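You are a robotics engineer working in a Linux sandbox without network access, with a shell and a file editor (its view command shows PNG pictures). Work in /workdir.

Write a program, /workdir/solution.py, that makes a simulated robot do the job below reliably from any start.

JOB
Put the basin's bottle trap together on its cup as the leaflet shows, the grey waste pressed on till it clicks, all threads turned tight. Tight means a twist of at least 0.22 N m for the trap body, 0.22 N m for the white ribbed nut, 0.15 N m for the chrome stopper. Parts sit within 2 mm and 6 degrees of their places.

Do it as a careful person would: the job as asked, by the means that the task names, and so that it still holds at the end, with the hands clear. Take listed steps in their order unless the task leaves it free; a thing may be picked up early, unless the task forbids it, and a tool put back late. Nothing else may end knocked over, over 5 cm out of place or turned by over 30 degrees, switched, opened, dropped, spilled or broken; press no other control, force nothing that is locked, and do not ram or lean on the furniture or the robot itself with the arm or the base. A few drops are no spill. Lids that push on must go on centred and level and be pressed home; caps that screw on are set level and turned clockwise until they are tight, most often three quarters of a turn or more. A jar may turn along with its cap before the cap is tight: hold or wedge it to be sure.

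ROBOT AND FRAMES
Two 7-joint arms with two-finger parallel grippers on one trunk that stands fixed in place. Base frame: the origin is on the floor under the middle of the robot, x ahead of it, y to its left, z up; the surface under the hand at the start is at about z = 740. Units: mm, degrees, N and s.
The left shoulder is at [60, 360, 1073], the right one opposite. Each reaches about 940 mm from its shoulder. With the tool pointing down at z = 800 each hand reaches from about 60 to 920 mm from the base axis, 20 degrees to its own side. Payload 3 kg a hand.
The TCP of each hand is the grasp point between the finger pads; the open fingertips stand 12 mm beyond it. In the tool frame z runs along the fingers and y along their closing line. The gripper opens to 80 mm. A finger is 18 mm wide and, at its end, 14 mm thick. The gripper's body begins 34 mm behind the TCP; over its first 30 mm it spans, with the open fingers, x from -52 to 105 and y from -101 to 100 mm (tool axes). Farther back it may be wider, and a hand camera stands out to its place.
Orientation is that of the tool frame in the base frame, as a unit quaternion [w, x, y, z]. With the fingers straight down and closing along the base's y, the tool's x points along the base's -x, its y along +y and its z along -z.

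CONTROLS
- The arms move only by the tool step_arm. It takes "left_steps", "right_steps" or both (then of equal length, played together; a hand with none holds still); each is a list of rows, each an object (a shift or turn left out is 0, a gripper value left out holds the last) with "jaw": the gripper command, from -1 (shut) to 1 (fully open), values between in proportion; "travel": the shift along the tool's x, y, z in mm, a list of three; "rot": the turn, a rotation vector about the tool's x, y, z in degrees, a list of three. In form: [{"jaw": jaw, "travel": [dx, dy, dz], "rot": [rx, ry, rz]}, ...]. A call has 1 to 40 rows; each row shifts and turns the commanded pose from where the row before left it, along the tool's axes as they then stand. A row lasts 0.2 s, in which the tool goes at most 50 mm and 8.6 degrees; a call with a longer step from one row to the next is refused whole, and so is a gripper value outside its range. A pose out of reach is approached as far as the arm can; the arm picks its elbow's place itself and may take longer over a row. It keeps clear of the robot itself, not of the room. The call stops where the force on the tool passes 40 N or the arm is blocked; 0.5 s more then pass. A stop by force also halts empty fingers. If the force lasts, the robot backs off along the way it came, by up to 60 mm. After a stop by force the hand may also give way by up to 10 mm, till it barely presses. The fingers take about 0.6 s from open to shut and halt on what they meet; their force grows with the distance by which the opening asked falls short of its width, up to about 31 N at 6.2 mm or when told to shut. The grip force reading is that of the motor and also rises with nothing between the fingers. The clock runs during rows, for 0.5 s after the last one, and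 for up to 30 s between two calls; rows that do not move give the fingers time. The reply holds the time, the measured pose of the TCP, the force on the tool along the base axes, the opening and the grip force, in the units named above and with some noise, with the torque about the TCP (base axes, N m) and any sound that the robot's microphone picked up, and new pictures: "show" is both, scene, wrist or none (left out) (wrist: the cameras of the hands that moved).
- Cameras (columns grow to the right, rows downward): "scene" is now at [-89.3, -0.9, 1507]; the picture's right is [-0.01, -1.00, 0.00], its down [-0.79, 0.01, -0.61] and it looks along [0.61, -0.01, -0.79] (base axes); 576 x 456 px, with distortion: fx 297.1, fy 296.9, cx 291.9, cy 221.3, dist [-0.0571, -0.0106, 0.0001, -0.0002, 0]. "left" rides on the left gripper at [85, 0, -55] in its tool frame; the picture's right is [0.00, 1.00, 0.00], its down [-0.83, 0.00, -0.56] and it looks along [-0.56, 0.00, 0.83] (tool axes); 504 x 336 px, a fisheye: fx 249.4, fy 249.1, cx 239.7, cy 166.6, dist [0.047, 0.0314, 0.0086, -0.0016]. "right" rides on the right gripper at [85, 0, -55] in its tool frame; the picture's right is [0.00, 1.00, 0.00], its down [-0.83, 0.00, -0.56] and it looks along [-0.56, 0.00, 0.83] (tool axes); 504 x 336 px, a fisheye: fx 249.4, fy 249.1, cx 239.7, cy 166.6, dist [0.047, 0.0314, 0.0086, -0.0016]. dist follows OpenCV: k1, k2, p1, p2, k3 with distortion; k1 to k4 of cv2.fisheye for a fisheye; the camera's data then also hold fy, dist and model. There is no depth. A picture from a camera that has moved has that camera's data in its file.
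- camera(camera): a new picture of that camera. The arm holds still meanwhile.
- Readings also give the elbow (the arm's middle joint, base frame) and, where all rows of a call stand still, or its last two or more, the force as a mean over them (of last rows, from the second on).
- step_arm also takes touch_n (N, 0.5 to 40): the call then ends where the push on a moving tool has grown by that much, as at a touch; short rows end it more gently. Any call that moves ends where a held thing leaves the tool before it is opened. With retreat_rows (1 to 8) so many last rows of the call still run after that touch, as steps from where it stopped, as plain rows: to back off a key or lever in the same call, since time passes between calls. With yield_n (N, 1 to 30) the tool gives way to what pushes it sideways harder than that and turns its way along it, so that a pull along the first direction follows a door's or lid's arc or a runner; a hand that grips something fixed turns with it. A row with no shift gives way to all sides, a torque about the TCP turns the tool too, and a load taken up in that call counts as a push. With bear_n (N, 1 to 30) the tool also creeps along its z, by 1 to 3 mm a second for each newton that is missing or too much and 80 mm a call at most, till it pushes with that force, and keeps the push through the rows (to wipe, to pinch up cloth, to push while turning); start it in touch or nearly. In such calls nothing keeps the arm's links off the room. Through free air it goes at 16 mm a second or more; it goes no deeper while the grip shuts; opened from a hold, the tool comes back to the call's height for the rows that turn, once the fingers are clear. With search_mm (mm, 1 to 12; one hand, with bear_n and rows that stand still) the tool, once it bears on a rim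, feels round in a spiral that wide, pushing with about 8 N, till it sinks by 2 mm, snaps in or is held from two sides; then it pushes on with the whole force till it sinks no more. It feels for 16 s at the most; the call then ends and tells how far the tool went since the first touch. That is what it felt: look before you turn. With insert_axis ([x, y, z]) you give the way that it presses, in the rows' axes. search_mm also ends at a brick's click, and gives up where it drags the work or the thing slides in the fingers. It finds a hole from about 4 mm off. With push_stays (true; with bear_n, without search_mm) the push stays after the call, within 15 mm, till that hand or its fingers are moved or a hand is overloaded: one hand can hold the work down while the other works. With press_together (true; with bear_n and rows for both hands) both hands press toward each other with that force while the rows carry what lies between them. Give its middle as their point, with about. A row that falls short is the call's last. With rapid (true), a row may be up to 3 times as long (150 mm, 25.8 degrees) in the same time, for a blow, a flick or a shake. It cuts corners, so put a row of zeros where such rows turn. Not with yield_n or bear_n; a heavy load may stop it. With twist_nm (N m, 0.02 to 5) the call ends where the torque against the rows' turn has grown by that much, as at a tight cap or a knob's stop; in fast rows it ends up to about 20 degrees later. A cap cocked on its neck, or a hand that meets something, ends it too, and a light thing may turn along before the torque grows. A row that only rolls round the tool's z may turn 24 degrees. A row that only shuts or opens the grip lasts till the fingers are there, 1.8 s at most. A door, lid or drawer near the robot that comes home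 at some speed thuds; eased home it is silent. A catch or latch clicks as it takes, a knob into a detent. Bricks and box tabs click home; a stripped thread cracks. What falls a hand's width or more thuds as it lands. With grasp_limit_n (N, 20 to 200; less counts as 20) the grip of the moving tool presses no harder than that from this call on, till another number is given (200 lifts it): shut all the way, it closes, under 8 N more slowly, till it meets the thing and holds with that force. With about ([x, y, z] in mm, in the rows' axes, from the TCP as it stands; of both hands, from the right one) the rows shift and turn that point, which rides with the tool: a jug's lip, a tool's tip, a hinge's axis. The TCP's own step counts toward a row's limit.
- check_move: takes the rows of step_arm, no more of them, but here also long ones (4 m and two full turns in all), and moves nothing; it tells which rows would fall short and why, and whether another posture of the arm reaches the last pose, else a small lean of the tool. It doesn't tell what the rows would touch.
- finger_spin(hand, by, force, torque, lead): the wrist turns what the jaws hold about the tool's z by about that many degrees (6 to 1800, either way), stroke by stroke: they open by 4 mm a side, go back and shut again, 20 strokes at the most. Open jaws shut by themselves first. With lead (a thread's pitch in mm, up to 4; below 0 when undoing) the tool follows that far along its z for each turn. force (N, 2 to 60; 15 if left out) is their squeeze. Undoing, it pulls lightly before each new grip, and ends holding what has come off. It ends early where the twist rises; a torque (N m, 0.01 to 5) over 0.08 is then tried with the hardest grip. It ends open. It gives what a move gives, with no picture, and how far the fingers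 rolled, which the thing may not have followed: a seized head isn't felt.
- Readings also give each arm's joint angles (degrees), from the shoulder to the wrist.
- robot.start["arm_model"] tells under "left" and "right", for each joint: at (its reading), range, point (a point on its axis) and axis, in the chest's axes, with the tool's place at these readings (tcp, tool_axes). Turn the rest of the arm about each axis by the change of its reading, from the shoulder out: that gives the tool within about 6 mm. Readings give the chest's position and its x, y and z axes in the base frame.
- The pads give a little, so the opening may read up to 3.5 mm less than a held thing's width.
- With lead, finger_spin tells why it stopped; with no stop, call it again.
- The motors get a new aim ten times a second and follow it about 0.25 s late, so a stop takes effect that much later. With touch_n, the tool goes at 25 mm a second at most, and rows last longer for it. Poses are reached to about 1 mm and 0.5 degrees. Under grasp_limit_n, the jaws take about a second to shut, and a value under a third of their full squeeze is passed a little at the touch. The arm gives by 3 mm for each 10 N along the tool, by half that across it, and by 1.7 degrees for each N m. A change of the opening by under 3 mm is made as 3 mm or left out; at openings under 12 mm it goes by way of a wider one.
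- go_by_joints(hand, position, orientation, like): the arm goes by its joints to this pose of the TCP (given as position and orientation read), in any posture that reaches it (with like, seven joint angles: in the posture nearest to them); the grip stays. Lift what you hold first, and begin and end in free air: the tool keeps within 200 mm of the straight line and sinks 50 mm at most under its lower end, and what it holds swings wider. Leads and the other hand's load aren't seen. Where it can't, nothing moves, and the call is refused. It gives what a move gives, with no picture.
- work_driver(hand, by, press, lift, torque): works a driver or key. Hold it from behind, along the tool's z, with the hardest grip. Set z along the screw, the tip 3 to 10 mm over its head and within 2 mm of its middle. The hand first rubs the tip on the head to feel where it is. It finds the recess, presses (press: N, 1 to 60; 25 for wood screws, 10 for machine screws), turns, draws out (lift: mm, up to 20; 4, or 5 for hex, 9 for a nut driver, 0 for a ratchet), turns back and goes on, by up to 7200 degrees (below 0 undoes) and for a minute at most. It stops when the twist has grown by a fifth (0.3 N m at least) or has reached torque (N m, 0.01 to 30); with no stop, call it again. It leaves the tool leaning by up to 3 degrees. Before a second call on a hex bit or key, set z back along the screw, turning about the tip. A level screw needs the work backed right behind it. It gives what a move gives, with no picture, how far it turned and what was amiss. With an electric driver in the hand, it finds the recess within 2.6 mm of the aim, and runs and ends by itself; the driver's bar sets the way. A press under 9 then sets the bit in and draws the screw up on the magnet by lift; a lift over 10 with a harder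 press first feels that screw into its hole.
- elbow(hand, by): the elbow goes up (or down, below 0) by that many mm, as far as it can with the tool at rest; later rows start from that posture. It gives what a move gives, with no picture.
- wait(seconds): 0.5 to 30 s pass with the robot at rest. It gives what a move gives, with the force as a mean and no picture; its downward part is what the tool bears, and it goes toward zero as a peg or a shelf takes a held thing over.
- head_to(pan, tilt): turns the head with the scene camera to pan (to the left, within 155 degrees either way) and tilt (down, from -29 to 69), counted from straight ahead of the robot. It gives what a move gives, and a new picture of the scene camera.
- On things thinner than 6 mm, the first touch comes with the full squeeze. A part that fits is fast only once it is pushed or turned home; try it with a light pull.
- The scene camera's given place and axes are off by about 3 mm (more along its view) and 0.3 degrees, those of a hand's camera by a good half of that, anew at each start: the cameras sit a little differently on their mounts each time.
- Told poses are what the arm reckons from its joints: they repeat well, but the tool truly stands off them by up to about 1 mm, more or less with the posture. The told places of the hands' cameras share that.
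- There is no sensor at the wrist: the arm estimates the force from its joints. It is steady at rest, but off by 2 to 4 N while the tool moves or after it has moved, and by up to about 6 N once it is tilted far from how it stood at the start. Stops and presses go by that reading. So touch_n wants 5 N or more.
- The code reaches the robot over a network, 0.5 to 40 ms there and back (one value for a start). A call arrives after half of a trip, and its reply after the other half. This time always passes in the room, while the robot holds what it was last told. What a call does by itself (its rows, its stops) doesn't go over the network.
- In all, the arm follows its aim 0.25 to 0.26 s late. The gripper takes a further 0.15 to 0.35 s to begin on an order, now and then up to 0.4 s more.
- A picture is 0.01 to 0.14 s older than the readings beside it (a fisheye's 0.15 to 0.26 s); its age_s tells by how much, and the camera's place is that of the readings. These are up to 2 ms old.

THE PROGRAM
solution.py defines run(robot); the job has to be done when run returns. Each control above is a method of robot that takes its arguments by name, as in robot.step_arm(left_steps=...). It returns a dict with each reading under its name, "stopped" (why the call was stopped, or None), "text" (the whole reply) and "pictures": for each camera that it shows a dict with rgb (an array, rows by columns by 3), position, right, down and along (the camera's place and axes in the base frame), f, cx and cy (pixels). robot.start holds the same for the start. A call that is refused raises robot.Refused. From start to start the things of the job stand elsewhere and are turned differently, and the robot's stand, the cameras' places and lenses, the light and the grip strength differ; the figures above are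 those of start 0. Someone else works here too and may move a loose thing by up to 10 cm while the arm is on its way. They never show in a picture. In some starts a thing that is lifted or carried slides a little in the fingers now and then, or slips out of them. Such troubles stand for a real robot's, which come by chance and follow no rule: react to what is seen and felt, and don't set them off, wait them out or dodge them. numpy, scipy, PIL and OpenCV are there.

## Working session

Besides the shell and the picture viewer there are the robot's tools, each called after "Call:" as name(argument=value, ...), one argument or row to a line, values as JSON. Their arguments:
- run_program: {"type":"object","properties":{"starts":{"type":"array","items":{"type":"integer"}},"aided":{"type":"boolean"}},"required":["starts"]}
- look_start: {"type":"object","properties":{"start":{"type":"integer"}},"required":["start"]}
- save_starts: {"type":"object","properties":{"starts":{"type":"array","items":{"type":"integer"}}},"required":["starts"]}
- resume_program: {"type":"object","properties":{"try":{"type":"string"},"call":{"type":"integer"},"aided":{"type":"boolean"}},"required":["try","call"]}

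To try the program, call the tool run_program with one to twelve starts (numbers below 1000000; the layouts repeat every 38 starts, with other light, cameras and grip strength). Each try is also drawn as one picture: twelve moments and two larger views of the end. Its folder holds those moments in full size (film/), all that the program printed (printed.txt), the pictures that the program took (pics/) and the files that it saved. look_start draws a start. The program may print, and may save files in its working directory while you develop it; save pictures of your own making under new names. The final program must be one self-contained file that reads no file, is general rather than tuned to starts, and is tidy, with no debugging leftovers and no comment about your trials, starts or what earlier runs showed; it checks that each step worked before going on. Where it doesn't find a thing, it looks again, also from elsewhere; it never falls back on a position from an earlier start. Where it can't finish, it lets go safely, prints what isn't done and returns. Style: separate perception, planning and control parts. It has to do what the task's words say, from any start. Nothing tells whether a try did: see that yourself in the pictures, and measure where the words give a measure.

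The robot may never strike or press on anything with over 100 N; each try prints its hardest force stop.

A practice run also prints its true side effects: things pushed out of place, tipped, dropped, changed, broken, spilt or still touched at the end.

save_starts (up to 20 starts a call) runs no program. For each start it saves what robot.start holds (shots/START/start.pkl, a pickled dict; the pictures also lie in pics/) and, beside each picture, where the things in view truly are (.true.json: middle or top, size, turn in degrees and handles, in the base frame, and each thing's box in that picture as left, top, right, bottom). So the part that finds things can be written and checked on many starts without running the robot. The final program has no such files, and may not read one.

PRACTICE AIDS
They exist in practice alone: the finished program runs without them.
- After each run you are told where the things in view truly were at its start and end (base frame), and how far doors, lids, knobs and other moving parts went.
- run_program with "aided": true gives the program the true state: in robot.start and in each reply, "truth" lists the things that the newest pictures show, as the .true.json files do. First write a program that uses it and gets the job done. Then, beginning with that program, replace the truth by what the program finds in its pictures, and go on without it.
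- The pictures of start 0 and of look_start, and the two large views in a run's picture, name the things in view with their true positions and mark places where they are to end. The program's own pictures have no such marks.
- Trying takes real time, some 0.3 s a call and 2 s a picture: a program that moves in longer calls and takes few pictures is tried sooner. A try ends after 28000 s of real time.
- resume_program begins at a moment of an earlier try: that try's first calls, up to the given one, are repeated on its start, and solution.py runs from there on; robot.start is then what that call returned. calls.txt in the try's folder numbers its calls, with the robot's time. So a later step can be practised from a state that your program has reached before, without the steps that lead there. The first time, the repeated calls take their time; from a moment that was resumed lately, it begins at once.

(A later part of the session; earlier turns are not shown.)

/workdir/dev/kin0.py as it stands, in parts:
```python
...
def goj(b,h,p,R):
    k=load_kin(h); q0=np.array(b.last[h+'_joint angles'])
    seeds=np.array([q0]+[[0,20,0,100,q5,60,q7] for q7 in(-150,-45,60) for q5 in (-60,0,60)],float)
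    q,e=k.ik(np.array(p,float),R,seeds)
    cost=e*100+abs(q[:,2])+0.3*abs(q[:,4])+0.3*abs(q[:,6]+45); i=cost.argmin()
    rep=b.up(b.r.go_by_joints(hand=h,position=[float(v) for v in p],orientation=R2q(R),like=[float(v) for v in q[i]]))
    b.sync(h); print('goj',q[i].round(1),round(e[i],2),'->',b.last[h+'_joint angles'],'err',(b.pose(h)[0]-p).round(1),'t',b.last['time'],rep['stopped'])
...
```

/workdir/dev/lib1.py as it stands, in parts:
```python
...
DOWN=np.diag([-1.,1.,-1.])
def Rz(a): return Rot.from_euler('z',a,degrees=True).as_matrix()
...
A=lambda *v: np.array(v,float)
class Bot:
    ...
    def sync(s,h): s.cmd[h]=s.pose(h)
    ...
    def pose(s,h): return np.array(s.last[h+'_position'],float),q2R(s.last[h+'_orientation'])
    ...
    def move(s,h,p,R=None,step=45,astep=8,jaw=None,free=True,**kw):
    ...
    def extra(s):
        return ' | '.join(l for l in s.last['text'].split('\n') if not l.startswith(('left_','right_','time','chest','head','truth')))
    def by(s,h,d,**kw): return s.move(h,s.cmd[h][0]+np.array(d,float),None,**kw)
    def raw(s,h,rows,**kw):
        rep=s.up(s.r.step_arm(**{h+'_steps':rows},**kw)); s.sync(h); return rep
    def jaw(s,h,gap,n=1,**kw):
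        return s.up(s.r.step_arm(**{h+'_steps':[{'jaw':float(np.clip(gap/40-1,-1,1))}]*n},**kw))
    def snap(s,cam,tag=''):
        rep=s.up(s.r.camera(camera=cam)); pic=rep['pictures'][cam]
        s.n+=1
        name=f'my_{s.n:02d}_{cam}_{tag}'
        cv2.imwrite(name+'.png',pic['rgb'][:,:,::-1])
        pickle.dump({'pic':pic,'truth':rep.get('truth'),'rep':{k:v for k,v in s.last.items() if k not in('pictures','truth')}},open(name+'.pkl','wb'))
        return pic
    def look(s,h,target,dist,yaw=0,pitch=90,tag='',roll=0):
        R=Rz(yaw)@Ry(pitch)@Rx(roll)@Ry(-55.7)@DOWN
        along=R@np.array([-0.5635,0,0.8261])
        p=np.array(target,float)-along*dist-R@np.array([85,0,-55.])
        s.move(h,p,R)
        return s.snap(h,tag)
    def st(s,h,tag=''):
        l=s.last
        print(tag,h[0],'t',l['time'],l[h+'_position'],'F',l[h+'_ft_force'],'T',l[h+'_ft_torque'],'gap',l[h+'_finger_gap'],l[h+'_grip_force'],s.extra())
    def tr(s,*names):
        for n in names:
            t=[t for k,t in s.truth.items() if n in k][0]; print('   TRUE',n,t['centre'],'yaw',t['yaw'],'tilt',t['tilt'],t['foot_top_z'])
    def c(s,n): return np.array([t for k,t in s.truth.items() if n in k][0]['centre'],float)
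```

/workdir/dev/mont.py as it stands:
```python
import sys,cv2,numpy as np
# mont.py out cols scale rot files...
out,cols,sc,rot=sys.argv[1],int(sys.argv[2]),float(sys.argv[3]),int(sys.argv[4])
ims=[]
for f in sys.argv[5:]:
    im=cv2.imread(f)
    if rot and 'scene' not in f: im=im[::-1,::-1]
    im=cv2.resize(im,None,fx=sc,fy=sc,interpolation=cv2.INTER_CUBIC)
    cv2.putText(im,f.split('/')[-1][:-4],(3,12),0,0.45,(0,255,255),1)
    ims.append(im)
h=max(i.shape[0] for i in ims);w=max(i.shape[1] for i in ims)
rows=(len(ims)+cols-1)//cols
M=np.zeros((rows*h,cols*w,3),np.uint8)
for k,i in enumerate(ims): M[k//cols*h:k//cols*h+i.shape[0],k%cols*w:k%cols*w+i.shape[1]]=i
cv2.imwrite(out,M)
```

Call:
resume_program(
  try="runs/012_start0",
  call=96,
  aided=true,
)

```text
start 0: the program ran to its end; ended at 144 s after 47 calls; force stops 0; side effects: trap body is still touched; picture: runs/013_start0/film.png
truly, at the start (base frame, mm): trap cup middle [539.0, -2.0, 776.0], turned -110.0 degrees; red seal middle [440.0, 163.0, 760.0], turned -84.0 degrees; chrome pipe middle [354.0, 48.0, 786.0], turned 3.0 degrees; blue washer middle [464.0, -305.0, 754.0], turned 38.0 degrees; black gasket middle [619.0, -231.0, 761.0], turned -84.0 degrees; chrome strainer middle [579.0, 98.0, 756.0], turned 99.0 degrees; trap body middle [421.0, 367.0, 767.0], turned 9.0 degrees; white ribbed nut middle [466.0, 247.0, 761.0], turned -176.0 degrees; grey waste middle [638.0, -52.0, 775.0], turned -110.0 degrees; chrome stopper middle [529.0, -144.0, 762.0], turned 76.0 degrees; trap leaflet middle [854.0, -34.0, 873.0], turned -85.0 degrees; trap parts board middle [524.0, 21.0, 749.0], turned -84.0 degrees
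truly, at the end (base frame, mm): trap cup middle [540.0, -4.0, 776.0], turned 132.0 degrees; red seal middle [539.0, -5.0, 788.0], turned 158.0 degrees; chrome pipe middle [354.0, 48.0, 786.0], turned 3.0 degrees; blue washer middle [464.0, -305.0, 754.0], turned 38.0 degrees; black gasket middle [619.0, -231.0, 761.0], turned -84.0 degrees; chrome strainer middle [579.0, 98.0, 756.0], turned 99.0 degrees; trap body middle [537.0, -19.0, 833.0], turned -99.0 degrees; white ribbed nut middle [467.0, 247.0, 761.0], turned -176.0 degrees; grey waste middle [638.0, -52.0, 775.0], turned -110.0 degrees; chrome stopper middle [529.0, -144.0, 762.0], turned 76.0 degrees; trap parts board middle [524.0, 21.0, 749.0], turned -84.0 degrees; trap leaflet middle [854.0, -34.0, 873.0], turned -85.0 degrees
, -3.5, 872.7] F [0.7, -0.5, 8.1] T [0.0, 0.28, 0.02] q7 -175.2 body 81.0 [795.0, 879.0] cup -116.0 [540.0, -4.0, 776.0] 
z [539.5, -3.6, 873.1] F [-1.1, -1.0, 1.3] T [0.17, -0.07, -0.07] q7 97.9 body 81.0 [795.0, 879.0] cup -116.0 [540.0, -3.0, 776.0] 
z [539.7, -4.1, 872.7] F [-1.1, -0.7, 11.1] T [0.24, 0.19, 0.06] q7 42.4 body 21.0 [795.0, 879.0] cup -119.0 [540.0, -4.0, 776.0] 
z [540.2, -4.2, 872.6] F [-2.5, 0.1, 12.0] T [-0.09, 0.03, -0.04] q7 -12.9 body -39.0 [794.0, 879.0] cup -120.0 [540.0, -4.0, 776.0] 
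z [539.8, -4.3, 872.4] F [1.5, -1.2, 9.5] T [0.05, 0.31, -0.06] q7 -67.4 body -99.0 [794.0, 879.0] cup -121.0 [540.0, -4.0, 776.0] 
z [539.7, -4.4, 872.1] F [1.3, -2.2, 8.2] T [0.01, 0.15, -0.06] q7 -121.6 body -159.0 [794.0, 878.0] cup -121.0 [540.0, -4.0, 776.0] 
z [539.6, -4.9, 871.7] F [-0.4, -2.1, 9.6] T [0.02, 0.04, -0.02] q7 -175.9 body 141.0 [793.0, 878.0] cup -122.0 [540.0, -4.0, 776.0] 
z [539.8, -3.7, 871.9] F [0.6, -0.1, 0.5] T [0.05, 0.09, 0.09] q7 97.4 body 141.0 [794.0, 878.0] cup -122.0 [540.0, -2.0, 776.0] 
z [540.1, -3.6, 871.6] F [-0.7, 0.6, 7.9] T [0.14, 0.12, -0.07] q7 42.3 body 81.0 [793.0, 878.0] cup -124.0 [541.0, -2.0, 776.0] 
z [541.0, -3.7, 871.5] F [-0.5, 0.9, 9.8] T [-0.11, 0.02, 0.02] q7 -13.0 body 21.0 [793.0, 878.0] cup -127.0 [542.0, -3.0, 776.0] 
z [541.2, -3.5, 871.1] F [0.7, -0.7, 9.0] T [0.01, -0.07, -0.08] q7 -67.8 body -39.0 [792.0, 878.0] cup -128.0 [542.0, -4.0, 776.0] 
z [541.2, -4.4, 870.7] F [1.8, -2.6, 10.3] T [0.06, 0.09, 0.13] q7 -122.2 body -99.0 [792.0, 877.0] cup -131.0 [541.0, -4.0, 776.0] 
z [540.3, -4.7, 870.5] F [1.5, -1.9, 8.8] T [-0.11, -0.12, 0.0] q7 -176.3 body -159.0 [792.0, 877.0] cup -134.0 [541.0, -5.0, 776.0] 
z [539.5, -3.6, 871.2] F [0.5, -2.0, 0.7] T [0.12, 0.24, -0.08] q7 97.2 body -159.0 [792.0, 876.0] cup -134.0 [540.0, -4.0, 776.0] 
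z [540.2, -4.3, 870.7] F [-1.0, -1.9, 9.9] T [0.19, 0.01, 0.05] q7 41.8 body 141.0 [792.0, 876.0] cup -137.0 [540.0, -4.0, 776.0] 
z [540.1, -4.7, 870.3] F [-1.3, -2.0, 9.9] T [0.0, -0.03, 0.0] q7 -13.2 body 81.0 [791.0, 875.0] cup -138.0 [540.0, -4.0, 776.0] 
z [539.7, -4.5, 869.8] F [-0.9, -0.3, 8.1] T [0.07, 0.18, 0.09] q7 -67.8 body 21.0 [791.0, 875.0] cup -139.0 [540.0, -4.0, 776.0] 
z [539.6, -4.8, 869.6] F [-1.2, -2.9, 8.3] T [-0.17, 0.15, 0.04] q7 -122.1 body -39.0 [791.0, 875.0] cup -168.0 [540.0, -5.0, 776.0] 
z [539.7, -4.3, 869.5] F [-2.7, -1.1, 11.4] T [0.11, 0.1, 0.06] q7 -176.6 body -99.0 [791.0, 875.0] cup 132.0 [540.0, -4.0, 776.0]
```

```bash
cd /workdir; tail -1 runs/013_start0/calls.txt; cat > dev/e10.py <<'E'
def run(robot):
    b=Bot(robot); h='left'
    def f(tag,snap=True):
        if snap: b.snap('right')
        l=b.last; T=b.truth
        rel=(T['trap body']['yaw']-T['trap cup']['yaw'])%360 if snap else ''
        print(tag,l['left_position'],'F',l['left_ft_force'],'T',l['left_ft_torque'],'q7',l['left_joint angles'][6],'rel',rel,T['trap cup']['yaw'] if snap else '',(l['stopped'] or '')[:100])
    b.raw(h,[{}]*4,bear_n=1); b.jaw(h,52)
    b.raw(h,[{'rot':[0,0,-20]}]*15); b.jaw(h,0); f('regrip')
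    for F in (10,20,30):
        b.raw(h,[{}]*6,bear_n=F); f('press%d'%F)
        for k in range(4):
            b.raw(h,[{'rot':[0,0,3]}]*3,bear_n=F); f('  turn',k in(1,3))
    for tw in (0.5,0.35,0.25,0.18,0.12,0.08):
        b.raw(h,[{'rot':[0,0,-1]}]*2,bear_n=30); f('back',False)
        b.raw(h,[{'rot':[0,0,2]}]*10,bear_n=30,twist_nm=tw); f('tw%.2f'%tw)
E
cat dev/lib1.py dev/kin0.py dev/e10.py > solution.py
```

```text
143 144.3 s camera
```

Call:
resume_program(
  try="runs/013_start0",
  call=142,
  aided=true,
)

```text
start 0: the program ran to its end; ended at 184 s after 47 calls; force stops 0; side effects: trap body is still touched; picture: runs/014_start0/film.png
truly, at the start (base frame, mm): trap cup middle [539.0, -2.0, 776.0], turned -110.0 degrees; red seal middle [440.0, 163.0, 760.0], turned -84.0 degrees; chrome pipe middle [354.0, 48.0, 786.0], turned 3.0 degrees; blue washer middle [464.0, -305.0, 754.0], turned 38.0 degrees; black gasket middle [619.0, -231.0, 761.0], turned -84.0 degrees; chrome strainer middle [579.0, 98.0, 756.0], turned 99.0 degrees; trap body middle [421.0, 367.0, 767.0], turned 9.0 degrees; white ribbed nut middle [466.0, 247.0, 761.0], turned -176.0 degrees; grey waste middle [638.0, -52.0, 775.0], turned -110.0 degrees; chrome stopper middle [529.0, -144.0, 762.0], turned 76.0 degrees; trap leaflet middle [854.0, -34.0, 873.0], turned -85.0 degrees; trap parts board middle [524.0, 21.0, 749.0], turned -84.0 degrees
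truly, at the end (base frame, mm): trap cup middle [550.0, -8.0, 777.0], turned 20.0 degrees; red seal middle [550.0, -7.0, 789.0], turned 46.0 degrees; chrome pipe middle [354.0, 48.0, 786.0], turned 3.0 degrees; blue washer middle [464.0, -305.0, 754.0], turned 38.0 degrees; black gasket middle [619.0, -231.0, 761.0], turned -84.0 degrees; chrome strainer middle [579.0, 98.0, 756.0], turned 99.0 degrees; trap body middle [539.0, -1.0, 834.0], turned 146.0 degrees; white ribbed nut middle [467.0, 247.0, 761.0], turned -176.0 degrees; grey waste middle [638.0, -52.0, 775.0], turned -110.0 degrees; chrome stopper middle [529.0, -145.0, 762.0], turned 76.0 degrees; trap parts board middle [524.0, 21.0, 749.0], turned -84.0 degrees; trap leaflet middle [854.0, -34.0, 873.0], turned -85.0 degrees
39.2, -3.2, 869.6] F [-0.1, -1.1, 1.0] T [0.11, 0.03, -0.02] q7 96.8 rel 129.0 132.0 
press10 [539.9, -3.9, 869.4] F [-2.2, 0.9, 8.8] T [0.2, 0.26, -0.05] q7 96.8 rel 129.0 132.0 
  turn [539.6, -4.7, 869.3] F [-2.8, -0.7, 9.6] T [0.06, 0.19, 0.16] q7 88.5 rel   
  turn [539.9, -4.7, 869.3] F [-0.9, -1.8, 11.7] T [0.24, 0.11, 0.05] q7 80.4 rel 129.0 114.0 
  turn [540.0, -4.0, 869.1] F [-2.8, -0.2, 10.7] T [0.23, 0.01, -0.06] q7 72.1 rel   
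  turn [540.1, -4.2, 869.1] F [-1.1, -0.8, 10.3] T [0.38, 0.12, 0.14] q7 64.0 rel 129.0 96.0 
press20 [540.5, -4.5, 869.0] F [-2.6, -0.4, 19.7] T [0.43, 0.27, 0.01] q7 63.7 rel 129.0 96.0 
  turn [541.7, -4.5, 869.2] F [-1.7, 1.1, 19.1] T [0.16, 0.03, 0.28] q7 56.0 rel   
  turn [541.9, -4.6, 869.2] F [1.1, -1.0, 18.0] T [0.27, 0.01, 0.09] q7 47.6 rel 127.0 81.0 
  turn [541.6, -5.8, 869.1] F [-1.2, -1.2, 20.4] T [0.08, 0.19, 0.22] q7 39.0 rel   
  turn [542.1, -5.8, 869.1] F [1.1, -2.2, 19.6] T [-0.08, -0.08, 0.11] q7 31.0 rel 127.0 63.0 
press30 [542.4, -5.9, 868.8] F [-1.2, -1.2, 29.2] T [0.04, 0.03, -0.01] q7 30.7 rel 126.0 63.0 
  turn [542.9, -5.4, 868.8] F [-0.6, 0.3, 30.4] T [0.03, 0.0, 0.37] q7 23.3 rel   
  turn [543.8, -5.8, 868.7] F [2.2, -2.8, 30.6] T [0.2, 0.05, 0.32] q7 14.8 rel 126.0 47.0 
  turn [542.8, -6.5, 868.7] F [2.2, -2.0, 27.8] T [-0.01, 0.17, 0.24] q7 6.5 rel   
  turn [542.2, -7.3, 868.5] F [-1.8, -3.5, 32.4] T [0.22, 0.13, 0.34] q7 -1.3 rel 125.0 30.0 
back [542.2, -7.1, 868.5] F [-0.6, -3.3, 29.3] T [0.3, 0.12, -0.22] q7 -0.9 rel   
tw0.50 [542.6, -6.4, 868.8] F [-2.3, -0.2, 5.9] T [0.15, 0.21, 0.08] q7 -3.8 rel 126.0 27.0 
back [543.2, -7.4, 868.7] F [-5.1, 2.1, 24.2] T [0.24, 0.42, -0.08] q7 -2.2 rel   
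tw0.35 [544.3, -7.0, 868.9] F [-0.4, -1.1, 3.5] T [0.12, -0.01, -0.06] q7 -5.3 rel 125.0 26.0 
back [544.7, -8.0, 868.7] F [-6.3, 4.1, 26.1] T [0.17, 0.24, 0.02] q7 -3.6 rel   
tw0.25 [546.2, -7.4, 869.0] F [-0.3, 0.1, 4.2] T [-0.04, -0.01, 0.09] q7 -7.6 rel 126.0 23.0 
back [547.0, -8.9, 868.9] F [-7.1, 2.6, 25.7] T [0.16, 0.37, -0.19] q7 -5.9 rel   
tw0.18 [547.3, -8.6, 869.0] F [-1.1, -0.6, 4.3] T [-0.01, 0.1, -0.02] q7 -6.7 rel 126.0 24.0 
back [548.7, -10.0, 869.2] F [-6.5, 3.9, 26.5] T [0.16, 0.43, -0.1] q7 -5.3 rel   
tw0.12 [549.0, -9.5, 869.3] F [-0.6, -0.3, 3.3] T [0.04, 0.1, 0.04] q7 -6.4 rel 125.0 25.0 
back [549.6, -10.6, 869.3] F [-5.6, 3.0, 26.4] T [0.34, 0.32, -0.02] q7 -4.5 rel   
tw0.08 [552.3, -10.1, 869.5] F [0.4, -0.2, 3.2] T [0.0, 0.12, -0.02] q7 -10.4 rel 126.0 20.0
```

```bash
cd /workdir; cat runs/014_start0/printed.txt | head -14
```

```text
regrip [539.2, -3.2, 869.6] F [-0.1, -1.1, 1.0] T [0.11, 0.03, -0.02] q7 96.8 rel 129.0 132.0 
press10 [539.9, -3.9, 869.4] F [-2.2, 0.9, 8.8] T [0.2, 0.26, -0.05] q7 96.8 rel 129.0 132.0 
  turn [539.6, -4.7, 869.3] F [-2.8, -0.7, 9.6] T [0.06, 0.19, 0.16] q7 88.5 rel   
  turn [539.9, -4.7, 869.3] F [-0.9, -1.8, 11.7] T [0.24, 0.11, 0.05] q7 80.4 rel 129.0 114.0 
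  turn [540.0, -4.0, 869.1] F [-2.8, -0.2, 10.7] T [0.23, 0.01, -0.06] q7 72.1 rel   
  turn [540.1, -4.2, 869.1] F [-1.1, -0.8, 10.3] T [0.38, 0.12, 0.14] q7 64.0 rel 129.0 96.0 
press20 [540.5, -4.5, 869.0] F [-2.6, -0.4, 19.7] T [0.43, 0.27, 0.01] q7 63.7 rel 129.0 96.0 
  turn [541.7, -4.5, 869.2] F [-1.7, 1.1, 19.1] T [0.16, 0.03, 0.28] q7 56.0 rel   
  turn [541.9, -4.6, 869.2] F [1.1, -1.0, 18.0] T [0.27, 0.01, 0.09] q7 47.6 rel 127.0 81.0 
  turn [541.6, -5.8, 869.1] F [-1.2, -1.2, 20.4] T [0.08, 0.19, 0.22] q7 39.0 rel   
  turn [542.1, -5.8, 869.1] F [1.1, -2.2, 19.6] T [-0.08, -0.08, 0.11] q7 31.0 rel 127.0 63.0 
press30 [542.4, -5.9, 868.8] F [-1.2, -1.2, 29.2] T [0.04, 0.03, -0.01] q7 30.7 rel 126.0 63.0 
  turn [542.9, -5.4, 868.8] F [-0.6, 0.3, 30.4] T [0.03, 0.0, 0.37] q7 23.3 rel   
  turn [543.8, -5.8, 868.7] F [2.2, -2.8, 30.6] T [0.2, 0.05, 0.32] q7 14.8 rel 126.0 47.0 
```

```bash
cd /workdir; sed -n 166,173p runs/014_start0/calls.txt; cat > dev/e11.py <<'E'
def run(robot):
    b=Bot(robot); h='left'
    def f(tag,*names):
        b.snap('right',tag); l=b.last
        print(tag,l[h+'_position'],'F',l[h+'_ft_force'],'gap',l[h+'_finger_gap'],(l['stopped'] or '')[:60],l.get('sound','')); b.tr(*names)
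    b.raw(h,[{}]*6,bear_n=1); b.jaw(h,60); b.sync(h); b.by(h,[0,0,90]); f('free','cup','body','seal')
    cup=b.c('cup'); p=A(354,48,0)
    goj(b,h,p+[0,0,950],DOWN); b.jaw(h,50)
    b.move(h,p+[0,0,826],DOWN,step=25); b.jaw(h,0); b.snap(h,'pipe')
    b.move(h,p+[0,0,990],DOWN,step=30); b.move(h,[*cup[:2],990]); b.snap(h,'pipe')
    b.look('right',cup+[0,0,110],300,yaw=80,pitch=20,tag='side')
    b.move(h,[*cup[:2],966],step=8); b.snap(h,'near'); f('near','pipe','cup')
    b.by(h,[0,0,-50],step=3,touch_n=6); f('touch','pipe','cup')
    for F in (10,20,30,30):
        b.raw(h,[{}]*12,bear_n=F); f('bear%d'%F,'pipe'); print(b.extra())
    b.raw(h,[{}]*8,bear_n=1); b.jaw(h,50); b.sync(h); b.by(h,[0,0,60]); f('off','pipe','cup'); b.snap(h,'off')
E
cat dev/lib1.py dev/kin0.py dev/e11.py > solution.py
```

```text
166 167.4 s step_arm
167 168.6 s step_arm
168 168.6 s camera
169 169.8 s step_arm
170 170.9 s step_arm
171 170.9 s camera
172 171.8 s step_arm
173 173.2 s step_arm
```

Call:
resume_program(
  try="runs/014_start0",
  call=169,
  aided=true,
)

```text
start 0: the program ran to its end; ended at 205 s after 32 calls; force stops 0; side effects: none; picture: runs/015_start0/film.png
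truly, at the start (base frame, mm): trap cup middle [539.0, -2.0, 776.0], turned -110.0 degrees; red seal middle [440.0, 163.0, 760.0], turned -84.0 degrees; chrome pipe middle [354.0, 48.0, 786.0], turned 3.0 degrees; blue washer middle [464.0, -305.0, 754.0], turned 38.0 degrees; black gasket middle [619.0, -231.0, 761.0], turned -84.0 degrees; chrome strainer middle [579.0, 98.0, 756.0], turned 99.0 degrees; trap body middle [421.0, 367.0, 767.0], turned 9.0 degrees; white ribbed nut middle [466.0, 247.0, 761.0], turned -176.0 degrees; grey waste middle [638.0, -52.0, 775.0], turned -110.0 degrees; chrome stopper middle [529.0, -144.0, 762.0], turned 76.0 degrees; trap leaflet middle [854.0, -34.0, 873.0], turned -85.0 degrees; trap parts board middle [524.0, 21.0, 749.0], turned -84.0 degrees
truly, at the end (base frame, mm): trap cup middle [541.0, -5.0, 776.0], turned 37.0 degrees; red seal middle [541.0, -4.0, 788.0], turned 62.0 degrees; chrome pipe middle [540.0, -4.0, 877.0], turned 2.0 degrees; blue washer middle [464.0, -305.0, 754.0], turned 38.0 degrees; black gasket middle [619.0, -231.0, 761.0], turned -84.0 degrees; chrome strainer middle [579.0, 98.0, 756.0], turned 99.0 degrees; trap body middle [526.0, 0.0, 833.0], turned 163.0 degrees; white ribbed nut middle [467.0, 247.0, 761.0], turned -176.0 degrees; grey waste middle [638.0, -52.0, 775.0], turned -110.0 degrees; chrome stopper middle [529.0, -144.0, 762.0], turned 76.0 degrees; trap parts board middle [524.0, 21.0, 749.0], turned -84.0 degrees; trap leaflet middle [854.0, -34.0, 873.0], turned -85.0 degrees
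free [539.3, -3.3, 959.3] F [-0.1, -1.0, 0.4] gap 60.1  
   TRUE cup [539.0, -4.0, 776.0] yaw 38.0 tilt 0 [750.0, 802.0]
   TRUE body [525.0, 1.0, 833.0] yaw 163.0 tilt 0 [791.0, 875.0]
   TRUE seal [539.0, -3.0, 788.0] yaw 63.0 tilt 0 [786.0, 791.0]
goj [ 4.630e+01 -9.200e+00  4.000e-01  1.492e+02  1.000e-01  4.000e+01
  4.660e+01] 0.0 -> [44.2, -9.3, 2.6, 149.4, 0.9, 39.8, 46.1] err [-0.3  0.2  0. ] t 175.3 None
near [539.4, -4.5, 965.3] F [0.4, -1.5, 1.4] gap 30.8  
   TRUE pipe [540.0, -4.0, 925.0] yaw 3.0 tilt 0 [879.0, 971.0]
   TRUE cup [539.0, -4.0, 776.0] yaw 38.0 tilt 0 [750.0, 802.0]
touch [539.2, -4.2, 917.1] F [-0.6, -0.5, 2.2] gap 30.8  
   TRUE pipe [540.0, -4.0, 877.0] yaw 3.0 tilt 0 [831.0, 923.0]
   TRUE cup [539.0, -4.0, 776.0] yaw 38.0 tilt 0 [750.0, 802.0]
bear10 [539.9, -4.5, 917.1] F [-0.2, 0.2, 7.9] gap 30.8  
   TRUE pipe [540.0, -4.0, 877.0] yaw 3.0 tilt 0 [831.0, 923.0]
taken
bear20 [540.4, -5.0, 917.0] F [-0.6, -0.3, 17.9] gap 30.6  
   TRUE pipe [541.0, -5.0, 877.0] yaw 3.0 tilt 0 [831.0, 923.0]
taken
bear30 [541.2, -5.5, 917.1] F [-3.0, 0.2, 29.6] gap 30.8  
   TRUE pipe [542.0, -5.0, 877.0] yaw 3.0 tilt 0 [831.0, 923.0]
taken
bear30 [541.6, -5.7, 917.0] F [-3.6, 0.0, 31.8] gap 30.8  
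   TRUE pipe [542.0, -5.0, 877.0] yaw 3.0 tilt 0 [831.0, 923.0]
taken
off [539.7, -4.3, 976.8] F [0.0, -1.4, 1.4] gap 49.7  
   TRUE pipe [540.0, -4.0, 877.0] yaw 2.0 tilt 0 [831.0, 923.0]
   TRUE cup [541.0, -5.0, 776.0] yaw 37.0 tilt 0 [750.0, 802.0]
```

```bash
cd /workdir; tail -1 runs/015_start0/calls.txt; cat > dev/e12.py <<'E'
def run(robot):
    b=Bot(robot); h='right'; o='left'
    def f(tag,*names):
        l=b.last; ex=b.extra()[-90:] if 'stop' in b.extra() or 'ound' in b.extra() else ''; b.snap(o,tag)
        print(tag,l[h+'_position'],'F',l[h+'_ft_force'],'gap',l[h+'_finger_gap'],l[h+'_grip_force'],ex); b.tr(*names)
    cup=A(540,-4.3,750); p=A(464,-305,0)
    b.move(o,[540,250,1000]); b.look(o,cup+[0,0,130],300,yaw=-80,pitch=15,tag='side')
    b.by(h,[0,-150,100])
    goj(b,h,p+[0,0,880],DOWN); b.jaw(h,52)
    b.move(h,p+[0,0,764.5],DOWN,step=25); b.snap(h,'at')
    for g in (41,38,35,32): b.jaw(h,g,2); b.st(h); b.snap(h,'g%d'%g)
    b.move(h,p+[0,0,970],DOWN,step=30); b.snap(h,'lift'); b.tr('washer')
E
cat dev/lib1.py dev/kin0.py dev/e12.py > solution.py
```

```text
201 204.8 s camera
```

Call:
resume_program(
  try="runs/015_start0",
  call=199,
  aided=true,
)

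```text
start 0: the program ran to its end; ended at 227 s after 18 calls; force stops 0; side effects: trap washer is still touched; picture: runs/016_start0/film.png
truly, at the start (base frame, mm): trap cup middle [539.0, -2.0, 776.0], turned -110.0 degrees; red seal middle [440.0, 163.0, 760.0], turned -84.0 degrees; chrome pipe middle [354.0, 48.0, 786.0], turned 3.0 degrees; blue washer middle [464.0, -305.0, 754.0], turned 38.0 degrees; black gasket middle [619.0, -231.0, 761.0], turned -84.0 degrees; chrome strainer middle [579.0, 98.0, 756.0], turned 99.0 degrees; trap body middle [421.0, 367.0, 767.0], turned 9.0 degrees; white ribbed nut middle [466.0, 247.0, 761.0], turned -176.0 degrees; grey waste middle [638.0, -52.0, 775.0], turned -110.0 degrees; chrome stopper middle [529.0, -144.0, 762.0], turned 76.0 degrees; trap leaflet middle [854.0, -34.0, 873.0], turned -85.0 degrees; trap parts board middle [524.0, 21.0, 749.0], turned -84.0 degrees
truly, at the end (base frame, mm): trap cup middle [541.0, -5.0, 776.0], turned 37.0 degrees; red seal middle [541.0, -4.0, 788.0], turned 62.0 degrees; chrome pipe middle [540.0, -4.0, 877.0], turned 2.0 degrees; blue washer middle [464.0, -305.0, 959.0], turned 40.0 degrees; black gasket middle [619.0, -231.0, 761.0], turned -84.0 degrees; chrome strainer middle [579.0, 98.0, 756.0], turned 99.0 degrees; trap body middle [526.0, 0.0, 833.0], turned 163.0 degrees; white ribbed nut middle [467.0, 247.0, 761.0], turned -176.0 degrees; grey waste middle [638.0, -52.0, 775.0], turned -110.0 degrees; chrome stopper middle [529.0, -144.0, 762.0], turned 76.0 degrees; trap parts board middle [524.0, 21.0, 749.0], turned -84.0 degrees; trap leaflet middle [854.0, -34.0, 873.0], turned -85.0 degrees
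goj [  7.8  -1.9  -0.  154.9  -0.   27.    7.7] 0.0 -> [-0.9, -2.0, 8.8, 155.0, 0.5, 26.9, 7.2] err [ 0.3 -0.1 -0.1] t 216.0 None
 r t 219.9 [463.7, -305.0, 764.8] F [-1.2, 0.9, -1.5] T [-0.23, -0.07, -0.04] gap 40.9 0.1 right joints allow a turn about the tool's z of: [160.0, -270.0]
 r t 221.4 [463.7, -305.0, 764.8] F [-1.2, 0.8, -1.7] T [-0.22, -0.05, -0.03] gap 38.3 0.0 right joints allow a turn about the tool's z of: [160.0, -270.0]
 r t 223.0 [463.5, -304.8, 764.4] F [0.6, 0.5, -2.1] T [-0.12, 0.13, -0.02] gap 35.4 1.3 right joints allow a turn about the tool's z of: [160.0, -270.0]
 r t 224.9 [463.3, -304.7, 764.9] F [0.1, 0.6, -2.0] T [-0.15, 0.1, -0.03] gap 32.6 1.6 right joints allow a turn about the tool's z of: [160.0, -270.0]
   TRUE washer [464.0, -305.0, 959.0] yaw 40.0 tilt 0 [954.0, 963.0]
```

```bash
cd /workdir; python3 dev/mont.py v.png 3 1.0 1 runs/016_start0/my_0{1,2,4,5,6,7}*.png; tail -2 runs/016_start0/calls.txt
```

```text
216 226.8 s step_arm
217 226.8 s camera
```

View /workdir/v.png

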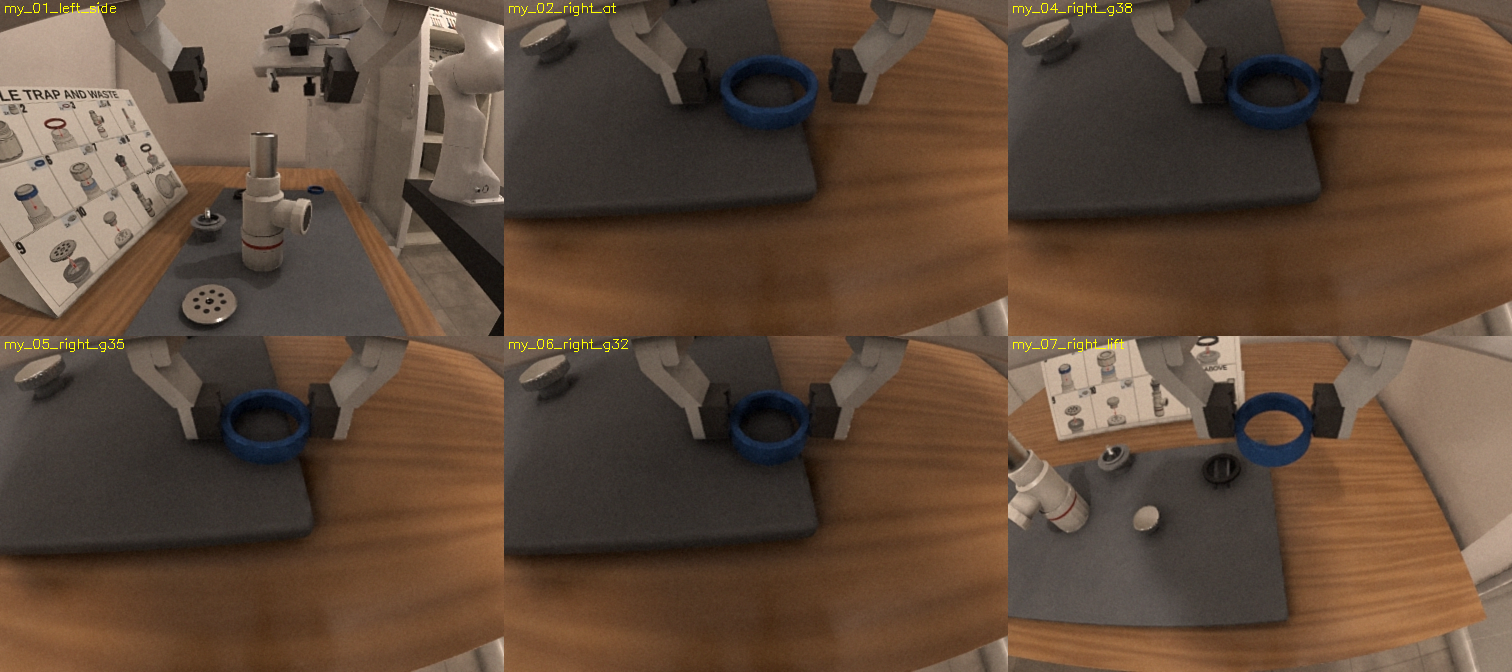

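```bash
cd /workdir; cat > dev/e13.py <<'E'
def run(robot):
    b=Bot(robot); h='right'; o='left'
    def f(tag,*names):
        l=b.last; ex=b.extra()[-90:] if 'stop' in b.extra() or 'ound' in b.extra() else ''; b.snap(o,tag)
        print(tag,l[h+'_position'],'F',l[h+'_ft_force'],'gap',l[h+'_finger_gap'],l[h+'_grip_force'],ex); b.tr(*names)
    cup=A(540,-4.3,750)
    b.move(h,cup+[0,0,220],DOWN,step=30); b.move(h,cup+[0,0,193],step=6); f('near','washer','pipe'); b.snap(h,'near')
    for k in range(4):
        b.by(h,[0,0,-3],step=1,free=False); f('d','washer')
    b.snap(h,'on')
    b.jaw(h,46); f('open','washer'); b.snap(h,'open')
E
cat dev/lib1.py dev/kin0.py dev/e13.py > solution.py
```

```text
(no output)
```

Call:
resume_program(
  try="runs/016_start0",
  call=216,
  aided=true,
)

```text
start 0: the program ran to its end; ended at 237 s after 16 calls; force stops 0; side effects: none; picture: runs/017_start0/film.png
truly, at the start (base frame, mm): trap cup middle [539.0, -2.0, 776.0], turned -110.0 degrees; red seal middle [440.0, 163.0, 760.0], turned -84.0 degrees; chrome pipe middle [354.0, 48.0, 786.0], turned 3.0 degrees; blue washer middle [464.0, -305.0, 754.0], turned 38.0 degrees; black gasket middle [619.0, -231.0, 761.0], turned -84.0 degrees; chrome strainer middle [579.0, 98.0, 756.0], turned 99.0 degrees; trap body middle [421.0, 367.0, 767.0], turned 9.0 degrees; white ribbed nut middle [466.0, 247.0, 761.0], turned -176.0 degrees; grey waste middle [638.0, -52.0, 775.0], turned -110.0 degrees; chrome stopper middle [529.0, -144.0, 762.0], turned 76.0 degrees; trap leaflet middle [854.0, -34.0, 873.0], turned -85.0 degrees; trap parts board middle [524.0, 21.0, 749.0], turned -84.0 degrees
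truly, at the end (base frame, mm): trap cup middle [541.0, -5.0, 776.0], turned 37.0 degrees; red seal middle [541.0, -4.0, 788.0], turned 63.0 degrees; chrome pipe middle [540.0, -4.0, 877.0], turned 3.0 degrees; blue washer middle [545.0, -2.0, 922.0], turned 47.0 degrees; black gasket middle [619.0, -231.0, 761.0], turned -84.0 degrees; chrome strainer middle [579.0, 98.0, 756.0], turned 99.0 degrees; trap body middle [526.0, 0.0, 833.0], turned 163.0 degrees; white ribbed nut middle [467.0, 247.0, 761.0], turned -176.0 degrees; grey waste middle [638.0, -52.0, 775.0], turned -110.0 degrees; chrome stopper middle [529.0, -144.0, 762.0], turned 76.0 degrees; trap parts board middle [524.0, 21.0, 749.0], turned -84.0 degrees; trap leaflet middle [854.0, -34.0, 873.0], turned -85.0 degrees
near [540.6, -4.3, 943.9] F [-0.4, 0.7, -1.1] gap 32.1 1.2 
   TRUE washer [541.0, -4.0, 932.0] yaw 40.0 tilt 0 [928.0, 937.0]
   TRUE pipe [540.0, -4.0, 877.0] yaw 2.0 tilt 0 [831.0, 923.0]
d [540.8, -4.3, 940.3] F [0.4, 1.3, -1.5] gap 32.1 1.1 
   TRUE washer [541.0, -4.0, 929.0] yaw 40.0 tilt 0 [924.0, 934.0]
d [540.7, -4.3, 938.5] F [1.1, 2.0, -0.2] gap 32.1 1.6 
   TRUE washer [541.0, -4.0, 927.0] yaw 40.0 tilt 0 [923.0, 932.0]
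d [540.4, -3.9, 935.3] F [1.3, 0.8, 1.6] gap 32.3 1.5 
   TRUE washer [542.0, -4.0, 927.0] yaw 41.0 tilt 0 [923.0, 932.0]
d [540.5, -4.2, 932.1] F [0.4, 0.5, 0.4] gap 32.3 0.6 
   TRUE washer [542.0, -4.0, 927.0] yaw 42.0 tilt 1 [923.0, 932.0]
open [540.5, -4.2, 931.8] F [0.8, 0.8, -2.1] gap 46.2 0.1 
   TRUE washer [545.0, -2.0, 922.0] yaw 47.0 tilt 37 [903.0, 940.0]
```

```bash
cd /workdir; cat > dev/e14.py <<'E'
def run(robot):
    b=Bot(robot); h='right'; o='left'
    def f(tag,*names):
        l=b.last; ex=b.extra()[-90:] if 'stop' in b.extra() or 'ound' in b.extra() else ''; b.snap(o,tag)
        print(tag,l[h+'_position'],'F',l[h+'_ft_force'],'gap',l[h+'_finger_gap'],l[h+'_grip_force'],ex); b.tr(*names)
    cup=A(540,-4.3,750); p=A(464,-305,0); off=A(0,17.5,0)
    b.move(o,[540,250,1000]); b.look(o,cup+[0,0,130],300,yaw=-80,pitch=15,tag='side')
    b.by(h,[0,-150,100])
    goj(b,h,p+off+[0,0,880],DOWN); b.jaw(h,15)
    b.move(h,p+off+[0,0,766],DOWN,step=25); b.jaw(h,0,grasp_limit_n=20); b.snap(h,'at'); f('shut','washer')
    b.move(h,p+off+[0,0,970],DOWN,step=30); b.snap(h,'lift'); b.tr('washer')
    d=b.pose(h)[0]-b.c('washer'); d[2]=0
    b.move(h,cup+d+[0,0,220],DOWN,step=30); b.move(h,cup+d+[0,0,193],step=6); f('near','washer','pipe'); b.snap(h,'near')
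    for k in range(5):
        b.by(h,[0,0,-3],step=1,free=False); f('d','washer')
    b.snap(h,'on')
    b.jaw(h,15); f('open','washer'); b.by(h,[0,0,25]); b.snap(h,'open')
    b.move(h,cup+[0,0,200],jaw=33.5); b.move(h,cup+[0,0,192]); 
    for k in range(6):
        b.by(h,[0,0,-10],step=3,free=False); f('push','washer')
E
cat dev/lib1.py dev/kin0.py dev/e14.py > solution.py
```

```text
(no output)
```

Call:
resume_program(
  try="runs/015_start0",
  call=199,
  aided=true,
)

```text
start 0: the program ran to its end; ended at 245 s after 45 calls; force stops 0; side effects: trap washer is still touched; picture: runs/018_start0/film.png
truly, at the start (base frame, mm): trap cup middle [539.0, -2.0, 776.0], turned -110.0 degrees; red seal middle [440.0, 163.0, 760.0], turned -84.0 degrees; chrome pipe middle [354.0, 48.0, 786.0], turned 3.0 degrees; blue washer middle [464.0, -305.0, 754.0], turned 38.0 degrees; black gasket middle [619.0, -231.0, 761.0], turned -84.0 degrees; chrome strainer middle [579.0, 98.0, 756.0], turned 99.0 degrees; trap body middle [421.0, 367.0, 767.0], turned 9.0 degrees; white ribbed nut middle [466.0, 247.0, 761.0], turned -176.0 degrees; grey waste middle [638.0, -52.0, 775.0], turned -110.0 degrees; chrome stopper middle [529.0, -144.0, 762.0], turned 76.0 degrees; trap leaflet middle [854.0, -34.0, 873.0], turned -85.0 degrees; trap parts board middle [524.0, 21.0, 749.0], turned -84.0 degrees
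truly, at the end (base frame, mm): trap cup middle [541.0, -4.0, 776.0], turned 37.0 degrees; red seal middle [541.0, -4.0, 789.0], turned 62.0 degrees; chrome pipe middle [542.0, -4.0, 877.0], turned 3.0 degrees; blue washer middle [542.0, -4.0, 879.0], turned 34.0 degrees; black gasket middle [619.0, -231.0, 761.0], turned -84.0 degrees; chrome strainer middle [579.0, 98.0, 756.0], turned 99.0 degrees; trap body middle [527.0, 0.0, 833.0], turned 163.0 degrees; white ribbed nut middle [467.0, 247.0, 761.0], turned -176.0 degrees; grey waste middle [638.0, -52.0, 775.0], turned -110.0 degrees; chrome stopper middle [529.0, -144.0, 762.0], turned 76.0 degrees; trap parts board middle [524.0, 21.0, 749.0], turned -84.0 degrees; trap leaflet middle [854.0, -34.0, 873.0], turned -85.0 degrees
goj [ 10.2  -1.5  -0.  154.4  -0.   27.2  10.2] 0.0 -> [3.0, -1.6, 7.2, 154.5, 0.6, 26.9, 9.8] err [ 0.3 -0.1  0.1] t 215.9 None
shut [463.3, -287.4, 765.8] F [-0.9, -0.9, -1.7] gap 5.5 19.1 
   TRUE washer [463.0, -305.0, 755.0] yaw 35.0 tilt 0 [750.0, 759.0]
   TRUE washer [463.0, -305.0, 959.0] yaw 35.0 tilt 0 [954.0, 963.0]
OFF 1.6 0.3 right joints allow a turn about the tool's z of: [80.0, -280.0]
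near [540.5, 12.3, 943.3] F [0.8, 2.7, 0.8] gap 5.5 18.4 
   TRUE washer [540.0, -5.0, 932.0] yaw 35.0 tilt 0 [927.0, 936.0]
   TRUE pipe [540.0, -4.0, 877.0] yaw 2.0 tilt 0 [831.0, 923.0]
d [540.9, 12.3, 940.5] F [0.9, 2.3, -0.4] gap 5.5 19.5 
   TRUE washer [541.0, -5.0, 929.0] yaw 35.0 tilt 0 [924.0, 934.0]
d [541.0, 12.4, 937.1] F [0.0, 2.2, -1.2] gap 5.5 19.2 
   TRUE washer [541.0, -5.0, 926.0] yaw 35.0 tilt 0 [921.0, 930.0]
d [540.7, 12.4, 935.6] F [-0.3, 2.0, 2.1] gap 5.5 19.0 
   TRUE washer [540.0, -5.0, 924.0] yaw 35.0 tilt 0 [919.0, 929.0]
d [541.2, 12.4, 935.5] F [-1.0, 2.5, 7.4] gap 5.5 18.2 
   TRUE washer [541.0, -5.0, 924.0] yaw 35.0 tilt 0 [919.0, 929.0]
d [541.0, 13.3, 935.2] F [-0.8, 1.2, 15.2] gap 5.5 19.2 
   TRUE washer [541.0, -4.0, 924.0] yaw 35.0 tilt 0 [919.0, 928.0]
open [540.9, 13.3, 935.6] F [0.6, 1.2, 0.7] gap 15.4 0.1 
   TRUE washer [541.0, -5.0, 879.0] yaw 34.0 tilt 0 [875.0, 884.0]
push [539.8, -4.7, 932.0] F [1.3, -0.8, -0.8] gap 33.4 0.2 
   TRUE washer [541.0, -5.0, 879.0] yaw 34.0 tilt 0 [875.0, 884.0]
push [539.5, -4.8, 922.4] F [0.9, 1.2, -0.5] gap 33.4 0.0 
   TRUE washer [541.0, -5.0, 879.0] yaw 34.0 tilt 0 [875.0, 884.0]
push [539.7, -4.4, 912.7] F [1.0, 1.4, -0.5] gap 33.4 0.2 
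   TRUE washer [541.0, -5.0, 879.0] yaw 34.0 tilt 0 [875.0, 884.0]
push [539.4, -5.0, 902.6] F [0.9, 0.9, 1.2] gap 33.4 0.1 
   TRUE washer [541.0, -5.0, 879.0] yaw 34.0 tilt 0 [875.0, 884.0]
push [540.4, -4.5, 896.6] F [-0.4, 0.1, 8.6] gap 33.4 0.1 
   TRUE washer [542.0, -4.0, 879.0] yaw 34.0 tilt 0 [875.0, 884.0]
push [540.9, -4.2, 896.4] F [-4.8, -2.6, 27.9] gap 33.4 0.0 
   TRUE washer [542.0, -4.0, 879.0] yaw 34.0 tilt 1 [875.0, 884.0]
```

```bash
cd /workdir; head -8 runs/018_start0/printed.txt; tail -1 runs/018_start0/calls.txt
```

```text
goj [ 10.2  -1.5  -0.  154.4  -0.   27.2  10.2] 0.0 -> [3.0, -1.6, 7.2, 154.5, 0.6, 26.9, 9.8] err [ 0.3 -0.1  0.1] t 215.9 None
shut [463.3, -287.4, 765.8] F [-0.9, -0.9, -1.7] gap 5.5 19.1 
   TRUE washer [463.0, -305.0, 755.0] yaw 35.0 tilt 0 [750.0, 759.0]
   TRUE washer [463.0, -305.0, 959.0] yaw 35.0 tilt 0 [954.0, 963.0]
OFF 1.6 0.3 right joints allow a turn about the tool's z of: [80.0, -280.0]
near [540.5, 12.3, 943.3] F [0.8, 2.7, 0.8] gap 5.5 18.4 
   TRUE washer [540.0, -5.0, 932.0] yaw 35.0 tilt 0 [927.0, 936.0]
   TRUE pipe [540.0, -4.0, 877.0] yaw 2.0 tilt 0 [831.0, 923.0]
244 245.3 s camera
```

```bash
cd /workdir; cat > dev/e15.py <<'E'
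def run(robot):
    b=Bot(robot); h='left'; o='right'
    def f(tag,*names):
        l=b.last; ex=b.extra()[-90:] if 'stop' in b.extra() or 'ound' in b.extra() else ''; b.snap(o,tag); T=b.truth
        print(tag,l[h+'_position'],'F',l[h+'_ft_force'],'Tz',l[h+'_ft_torque'][2],'gap',l[h+'_finger_gap'],'nut',T['white ribbed nut']['yaw'],T['white ribbed nut']['foot_top_z'],T['white ribbed nut']['tilt'],'cup',T['trap cup']['yaw'],T['trap cup']['centre'][:2],'body',T['trap body']['yaw'],ex)
    b.by(o,[0,0,120]); b.sync(o); b.move(o,[540,-250,1000],jaw=80)
    cup=A(540.5,-4.3,750); p=A(467,247,0)
    b.look(o,cup+[0,0,130],320,yaw=80,pitch=15,tag='side'); cup[:2]=b.c('pipe')[:2]
    b.by(h,[0,100,100]); R=Rz(110)@DOWN
    goj(b,h,p+[0,0,880],R); b.jaw(h,66)
    b.move(h,p+[0,0,775],R,step=25); b.jaw(h,0,grasp_limit_n=200); b.snap(h,'at')
    b.move(h,p+[0,0,970],R,step=30); b.move(h,cup+[0,0,220],R,step=30); b.move(h,cup+[0,0,202],step=6); f('near'); b.snap(h,'near')
    b.by(h,[0,0,-70],step=3,touch_n=6); f('touch')
    b.raw(h,[{}]*5,bear_n=10); f('bear')
    for s in range(5):
        for k in range(2):
            b.raw(h,[{'rot':[0,0,10]}]*14,bear_n=10); f('turn')
        b.raw(h,[{}]*4,bear_n=1); b.jaw(h,62)
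        b.raw(h,[{'rot':[0,0,-20]}]*14); b.jaw(h,0)
E
cat dev/lib1.py dev/kin0.py dev/e15.py > solution.py
```

```text
(no output)
```

Call:
resume_program(
  try="runs/018_start0",
  call=239,
  aided=true,
)

```text
start 0: the program ran to its end; ended at 342 s after 59 calls; force stops 0; side effects: trap nut is still touched; picture: runs/019_start0/film.png
truly, at the start (base frame, mm): trap cup middle [539.0, -2.0, 776.0], turned -110.0 degrees; red seal middle [440.0, 163.0, 760.0], turned -84.0 degrees; chrome pipe middle [354.0, 48.0, 786.0], turned 3.0 degrees; blue washer middle [464.0, -305.0, 754.0], turned 38.0 degrees; black gasket middle [619.0, -231.0, 761.0], turned -84.0 degrees; chrome strainer middle [579.0, 98.0, 756.0], turned 99.0 degrees; trap body middle [421.0, 367.0, 767.0], turned 9.0 degrees; white ribbed nut middle [466.0, 247.0, 761.0], turned -176.0 degrees; grey waste middle [638.0, -52.0, 775.0], turned -110.0 degrees; chrome stopper middle [529.0, -144.0, 762.0], turned 76.0 degrees; trap leaflet middle [854.0, -34.0, 873.0], turned -85.0 degrees; trap parts board middle [524.0, 21.0, 749.0], turned -84.0 degrees
truly, at the end (base frame, mm): trap cup middle [541.0, -4.0, 776.0], turned 77.0 degrees; red seal middle [540.0, -4.0, 788.0], turned 102.0 degrees; chrome pipe middle [541.0, -4.0, 877.0], turned 43.0 degrees; blue washer middle [541.0, -4.0, 879.0], turned 73.0 degrees; black gasket middle [619.0, -231.0, 761.0], turned -84.0 degrees; chrome strainer middle [579.0, 98.0, 756.0], turned 99.0 degrees; trap body middle [527.0, -10.0, 833.0], turned -158.0 degrees; white ribbed nut middle [541.0, -4.0, 877.0], turned -137.0 degrees; grey waste middle [638.0, -52.0, 775.0], turned -110.0 degrees; chrome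 stopper middle [529.0, -144.0, 762.0], turned 76.0 degrees; trap parts board middle [524.0, 21.0, 749.0], turned -84.0 degrees; trap leaflet middle [854.0, -34.0, 873.0], turned -85.0 degrees
goj [ 1.590e+01  1.000e-01 -5.000e-01  1.522e+02  1.000e-01  2.770e+01
  1.160e+02] 49.42 -> [-71.1, -78.5, 89.3, 145.1, 82.8, 80.9, 74.4] err [-0.4  0.6  0. ] t 256.2 None
near [541.5, -3.8, 951.3] F [-0.1, -0.6, 1.4] Tz 0.09 gap 49.9 nut -176.0 [927.0, 949.0] 0 cup 37.0 [541.0, -5.0] body 163.0 
STOPPED stopped in row 21 (left hand): the force on the tool changed by as much as was asked; the commanded pose now lies on the row's line, as far along as the tool got
touch [540.9, -4.3, 896.8] F [-0.6, -1.2, 1.1] Tz 0.01 gap 49.9 nut -177.0 [872.0, 895.0] 1 cup 37.0 [540.0, -5.0] body 162.0  as was asked; the commanded pose now lies on the row's line, as far along as the tool got
bear [541.1, -4.8, 896.5] F [-1.9, -1.5, 9.4] Tz 0.06 gap 49.9 nut -177.0 [872.0, 894.0] 0 cup 36.0 [541.0, -5.0] body 162.0 
turn [541.1, -4.7, 895.4] F [-1.9, 0.4, 10.8] Tz 0.12 gap 49.9 nut 43.0 [871.0, 893.0] 0 cup 35.0 [541.0, -4.0] body 160.0 
turn [541.5, -4.8, 894.7] F [0.1, -0.7, 10.8] Tz -0.02 gap 49.9 nut -97.0 [870.0, 892.0] 0 cup 32.0 [541.0, -5.0] body 158.0 
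turn [541.0, -5.0, 894.7] F [0.1, -1.0, 8.6] Tz 0.08 gap 49.9 nut 123.0 [869.0, 892.0] 0 cup 30.0 [541.0, -4.0] body 156.0 
turn [541.7, -5.0, 893.8] F [-0.9, 0.1, 7.6] Tz -0.07 gap 49.9 nut -17.0 [869.0, 891.0] 0 cup 29.0 [541.0, -5.0] body 155.0 
turn [541.2, -5.0, 892.2] F [0.9, -2.8, 10.8] Tz 0.07 gap 50.2 nut -157.0 [868.0, 890.0] 0 cup 27.0 [541.0, -5.0] body 153.0 
turn [541.1, -4.6, 891.6] F [-0.4, -2.1, 8.5] Tz 0.03 gap 50.2 nut 63.0 [867.0, 889.0] 0 cup 26.0 [541.0, -5.0] body 151.0 
turn [541.7, -4.5, 890.8] F [-0.1, -3.7, 9.8] Tz 0.0 gap 49.5 nut -77.0 [866.0, 889.0] 0 cup 23.0 [541.0, -5.0] body 149.0 
turn [541.4, -3.8, 890.1] F [-0.8, -1.4, 10.8] Tz 0.08 gap 49.5 nut 143.0 [866.0, 888.0] 0 cup -4.0 [542.0, -4.0] body 121.0 
turn [541.9, -3.8, 889.4] F [0.9, 0.5, 9.3] Tz 0.08 gap 50.4 nut 3.0 [866.0, 888.0] 0 cup -144.0 [542.0, -3.0] body -19.0 
turn [541.7, -6.0, 889.2] F [0.5, -3.4, 9.0] Tz 0.09 gap 50.4 nut -137.0 [866.0, 888.0] 0 cup 76.0 [542.0, -6.0] body -158.0
```

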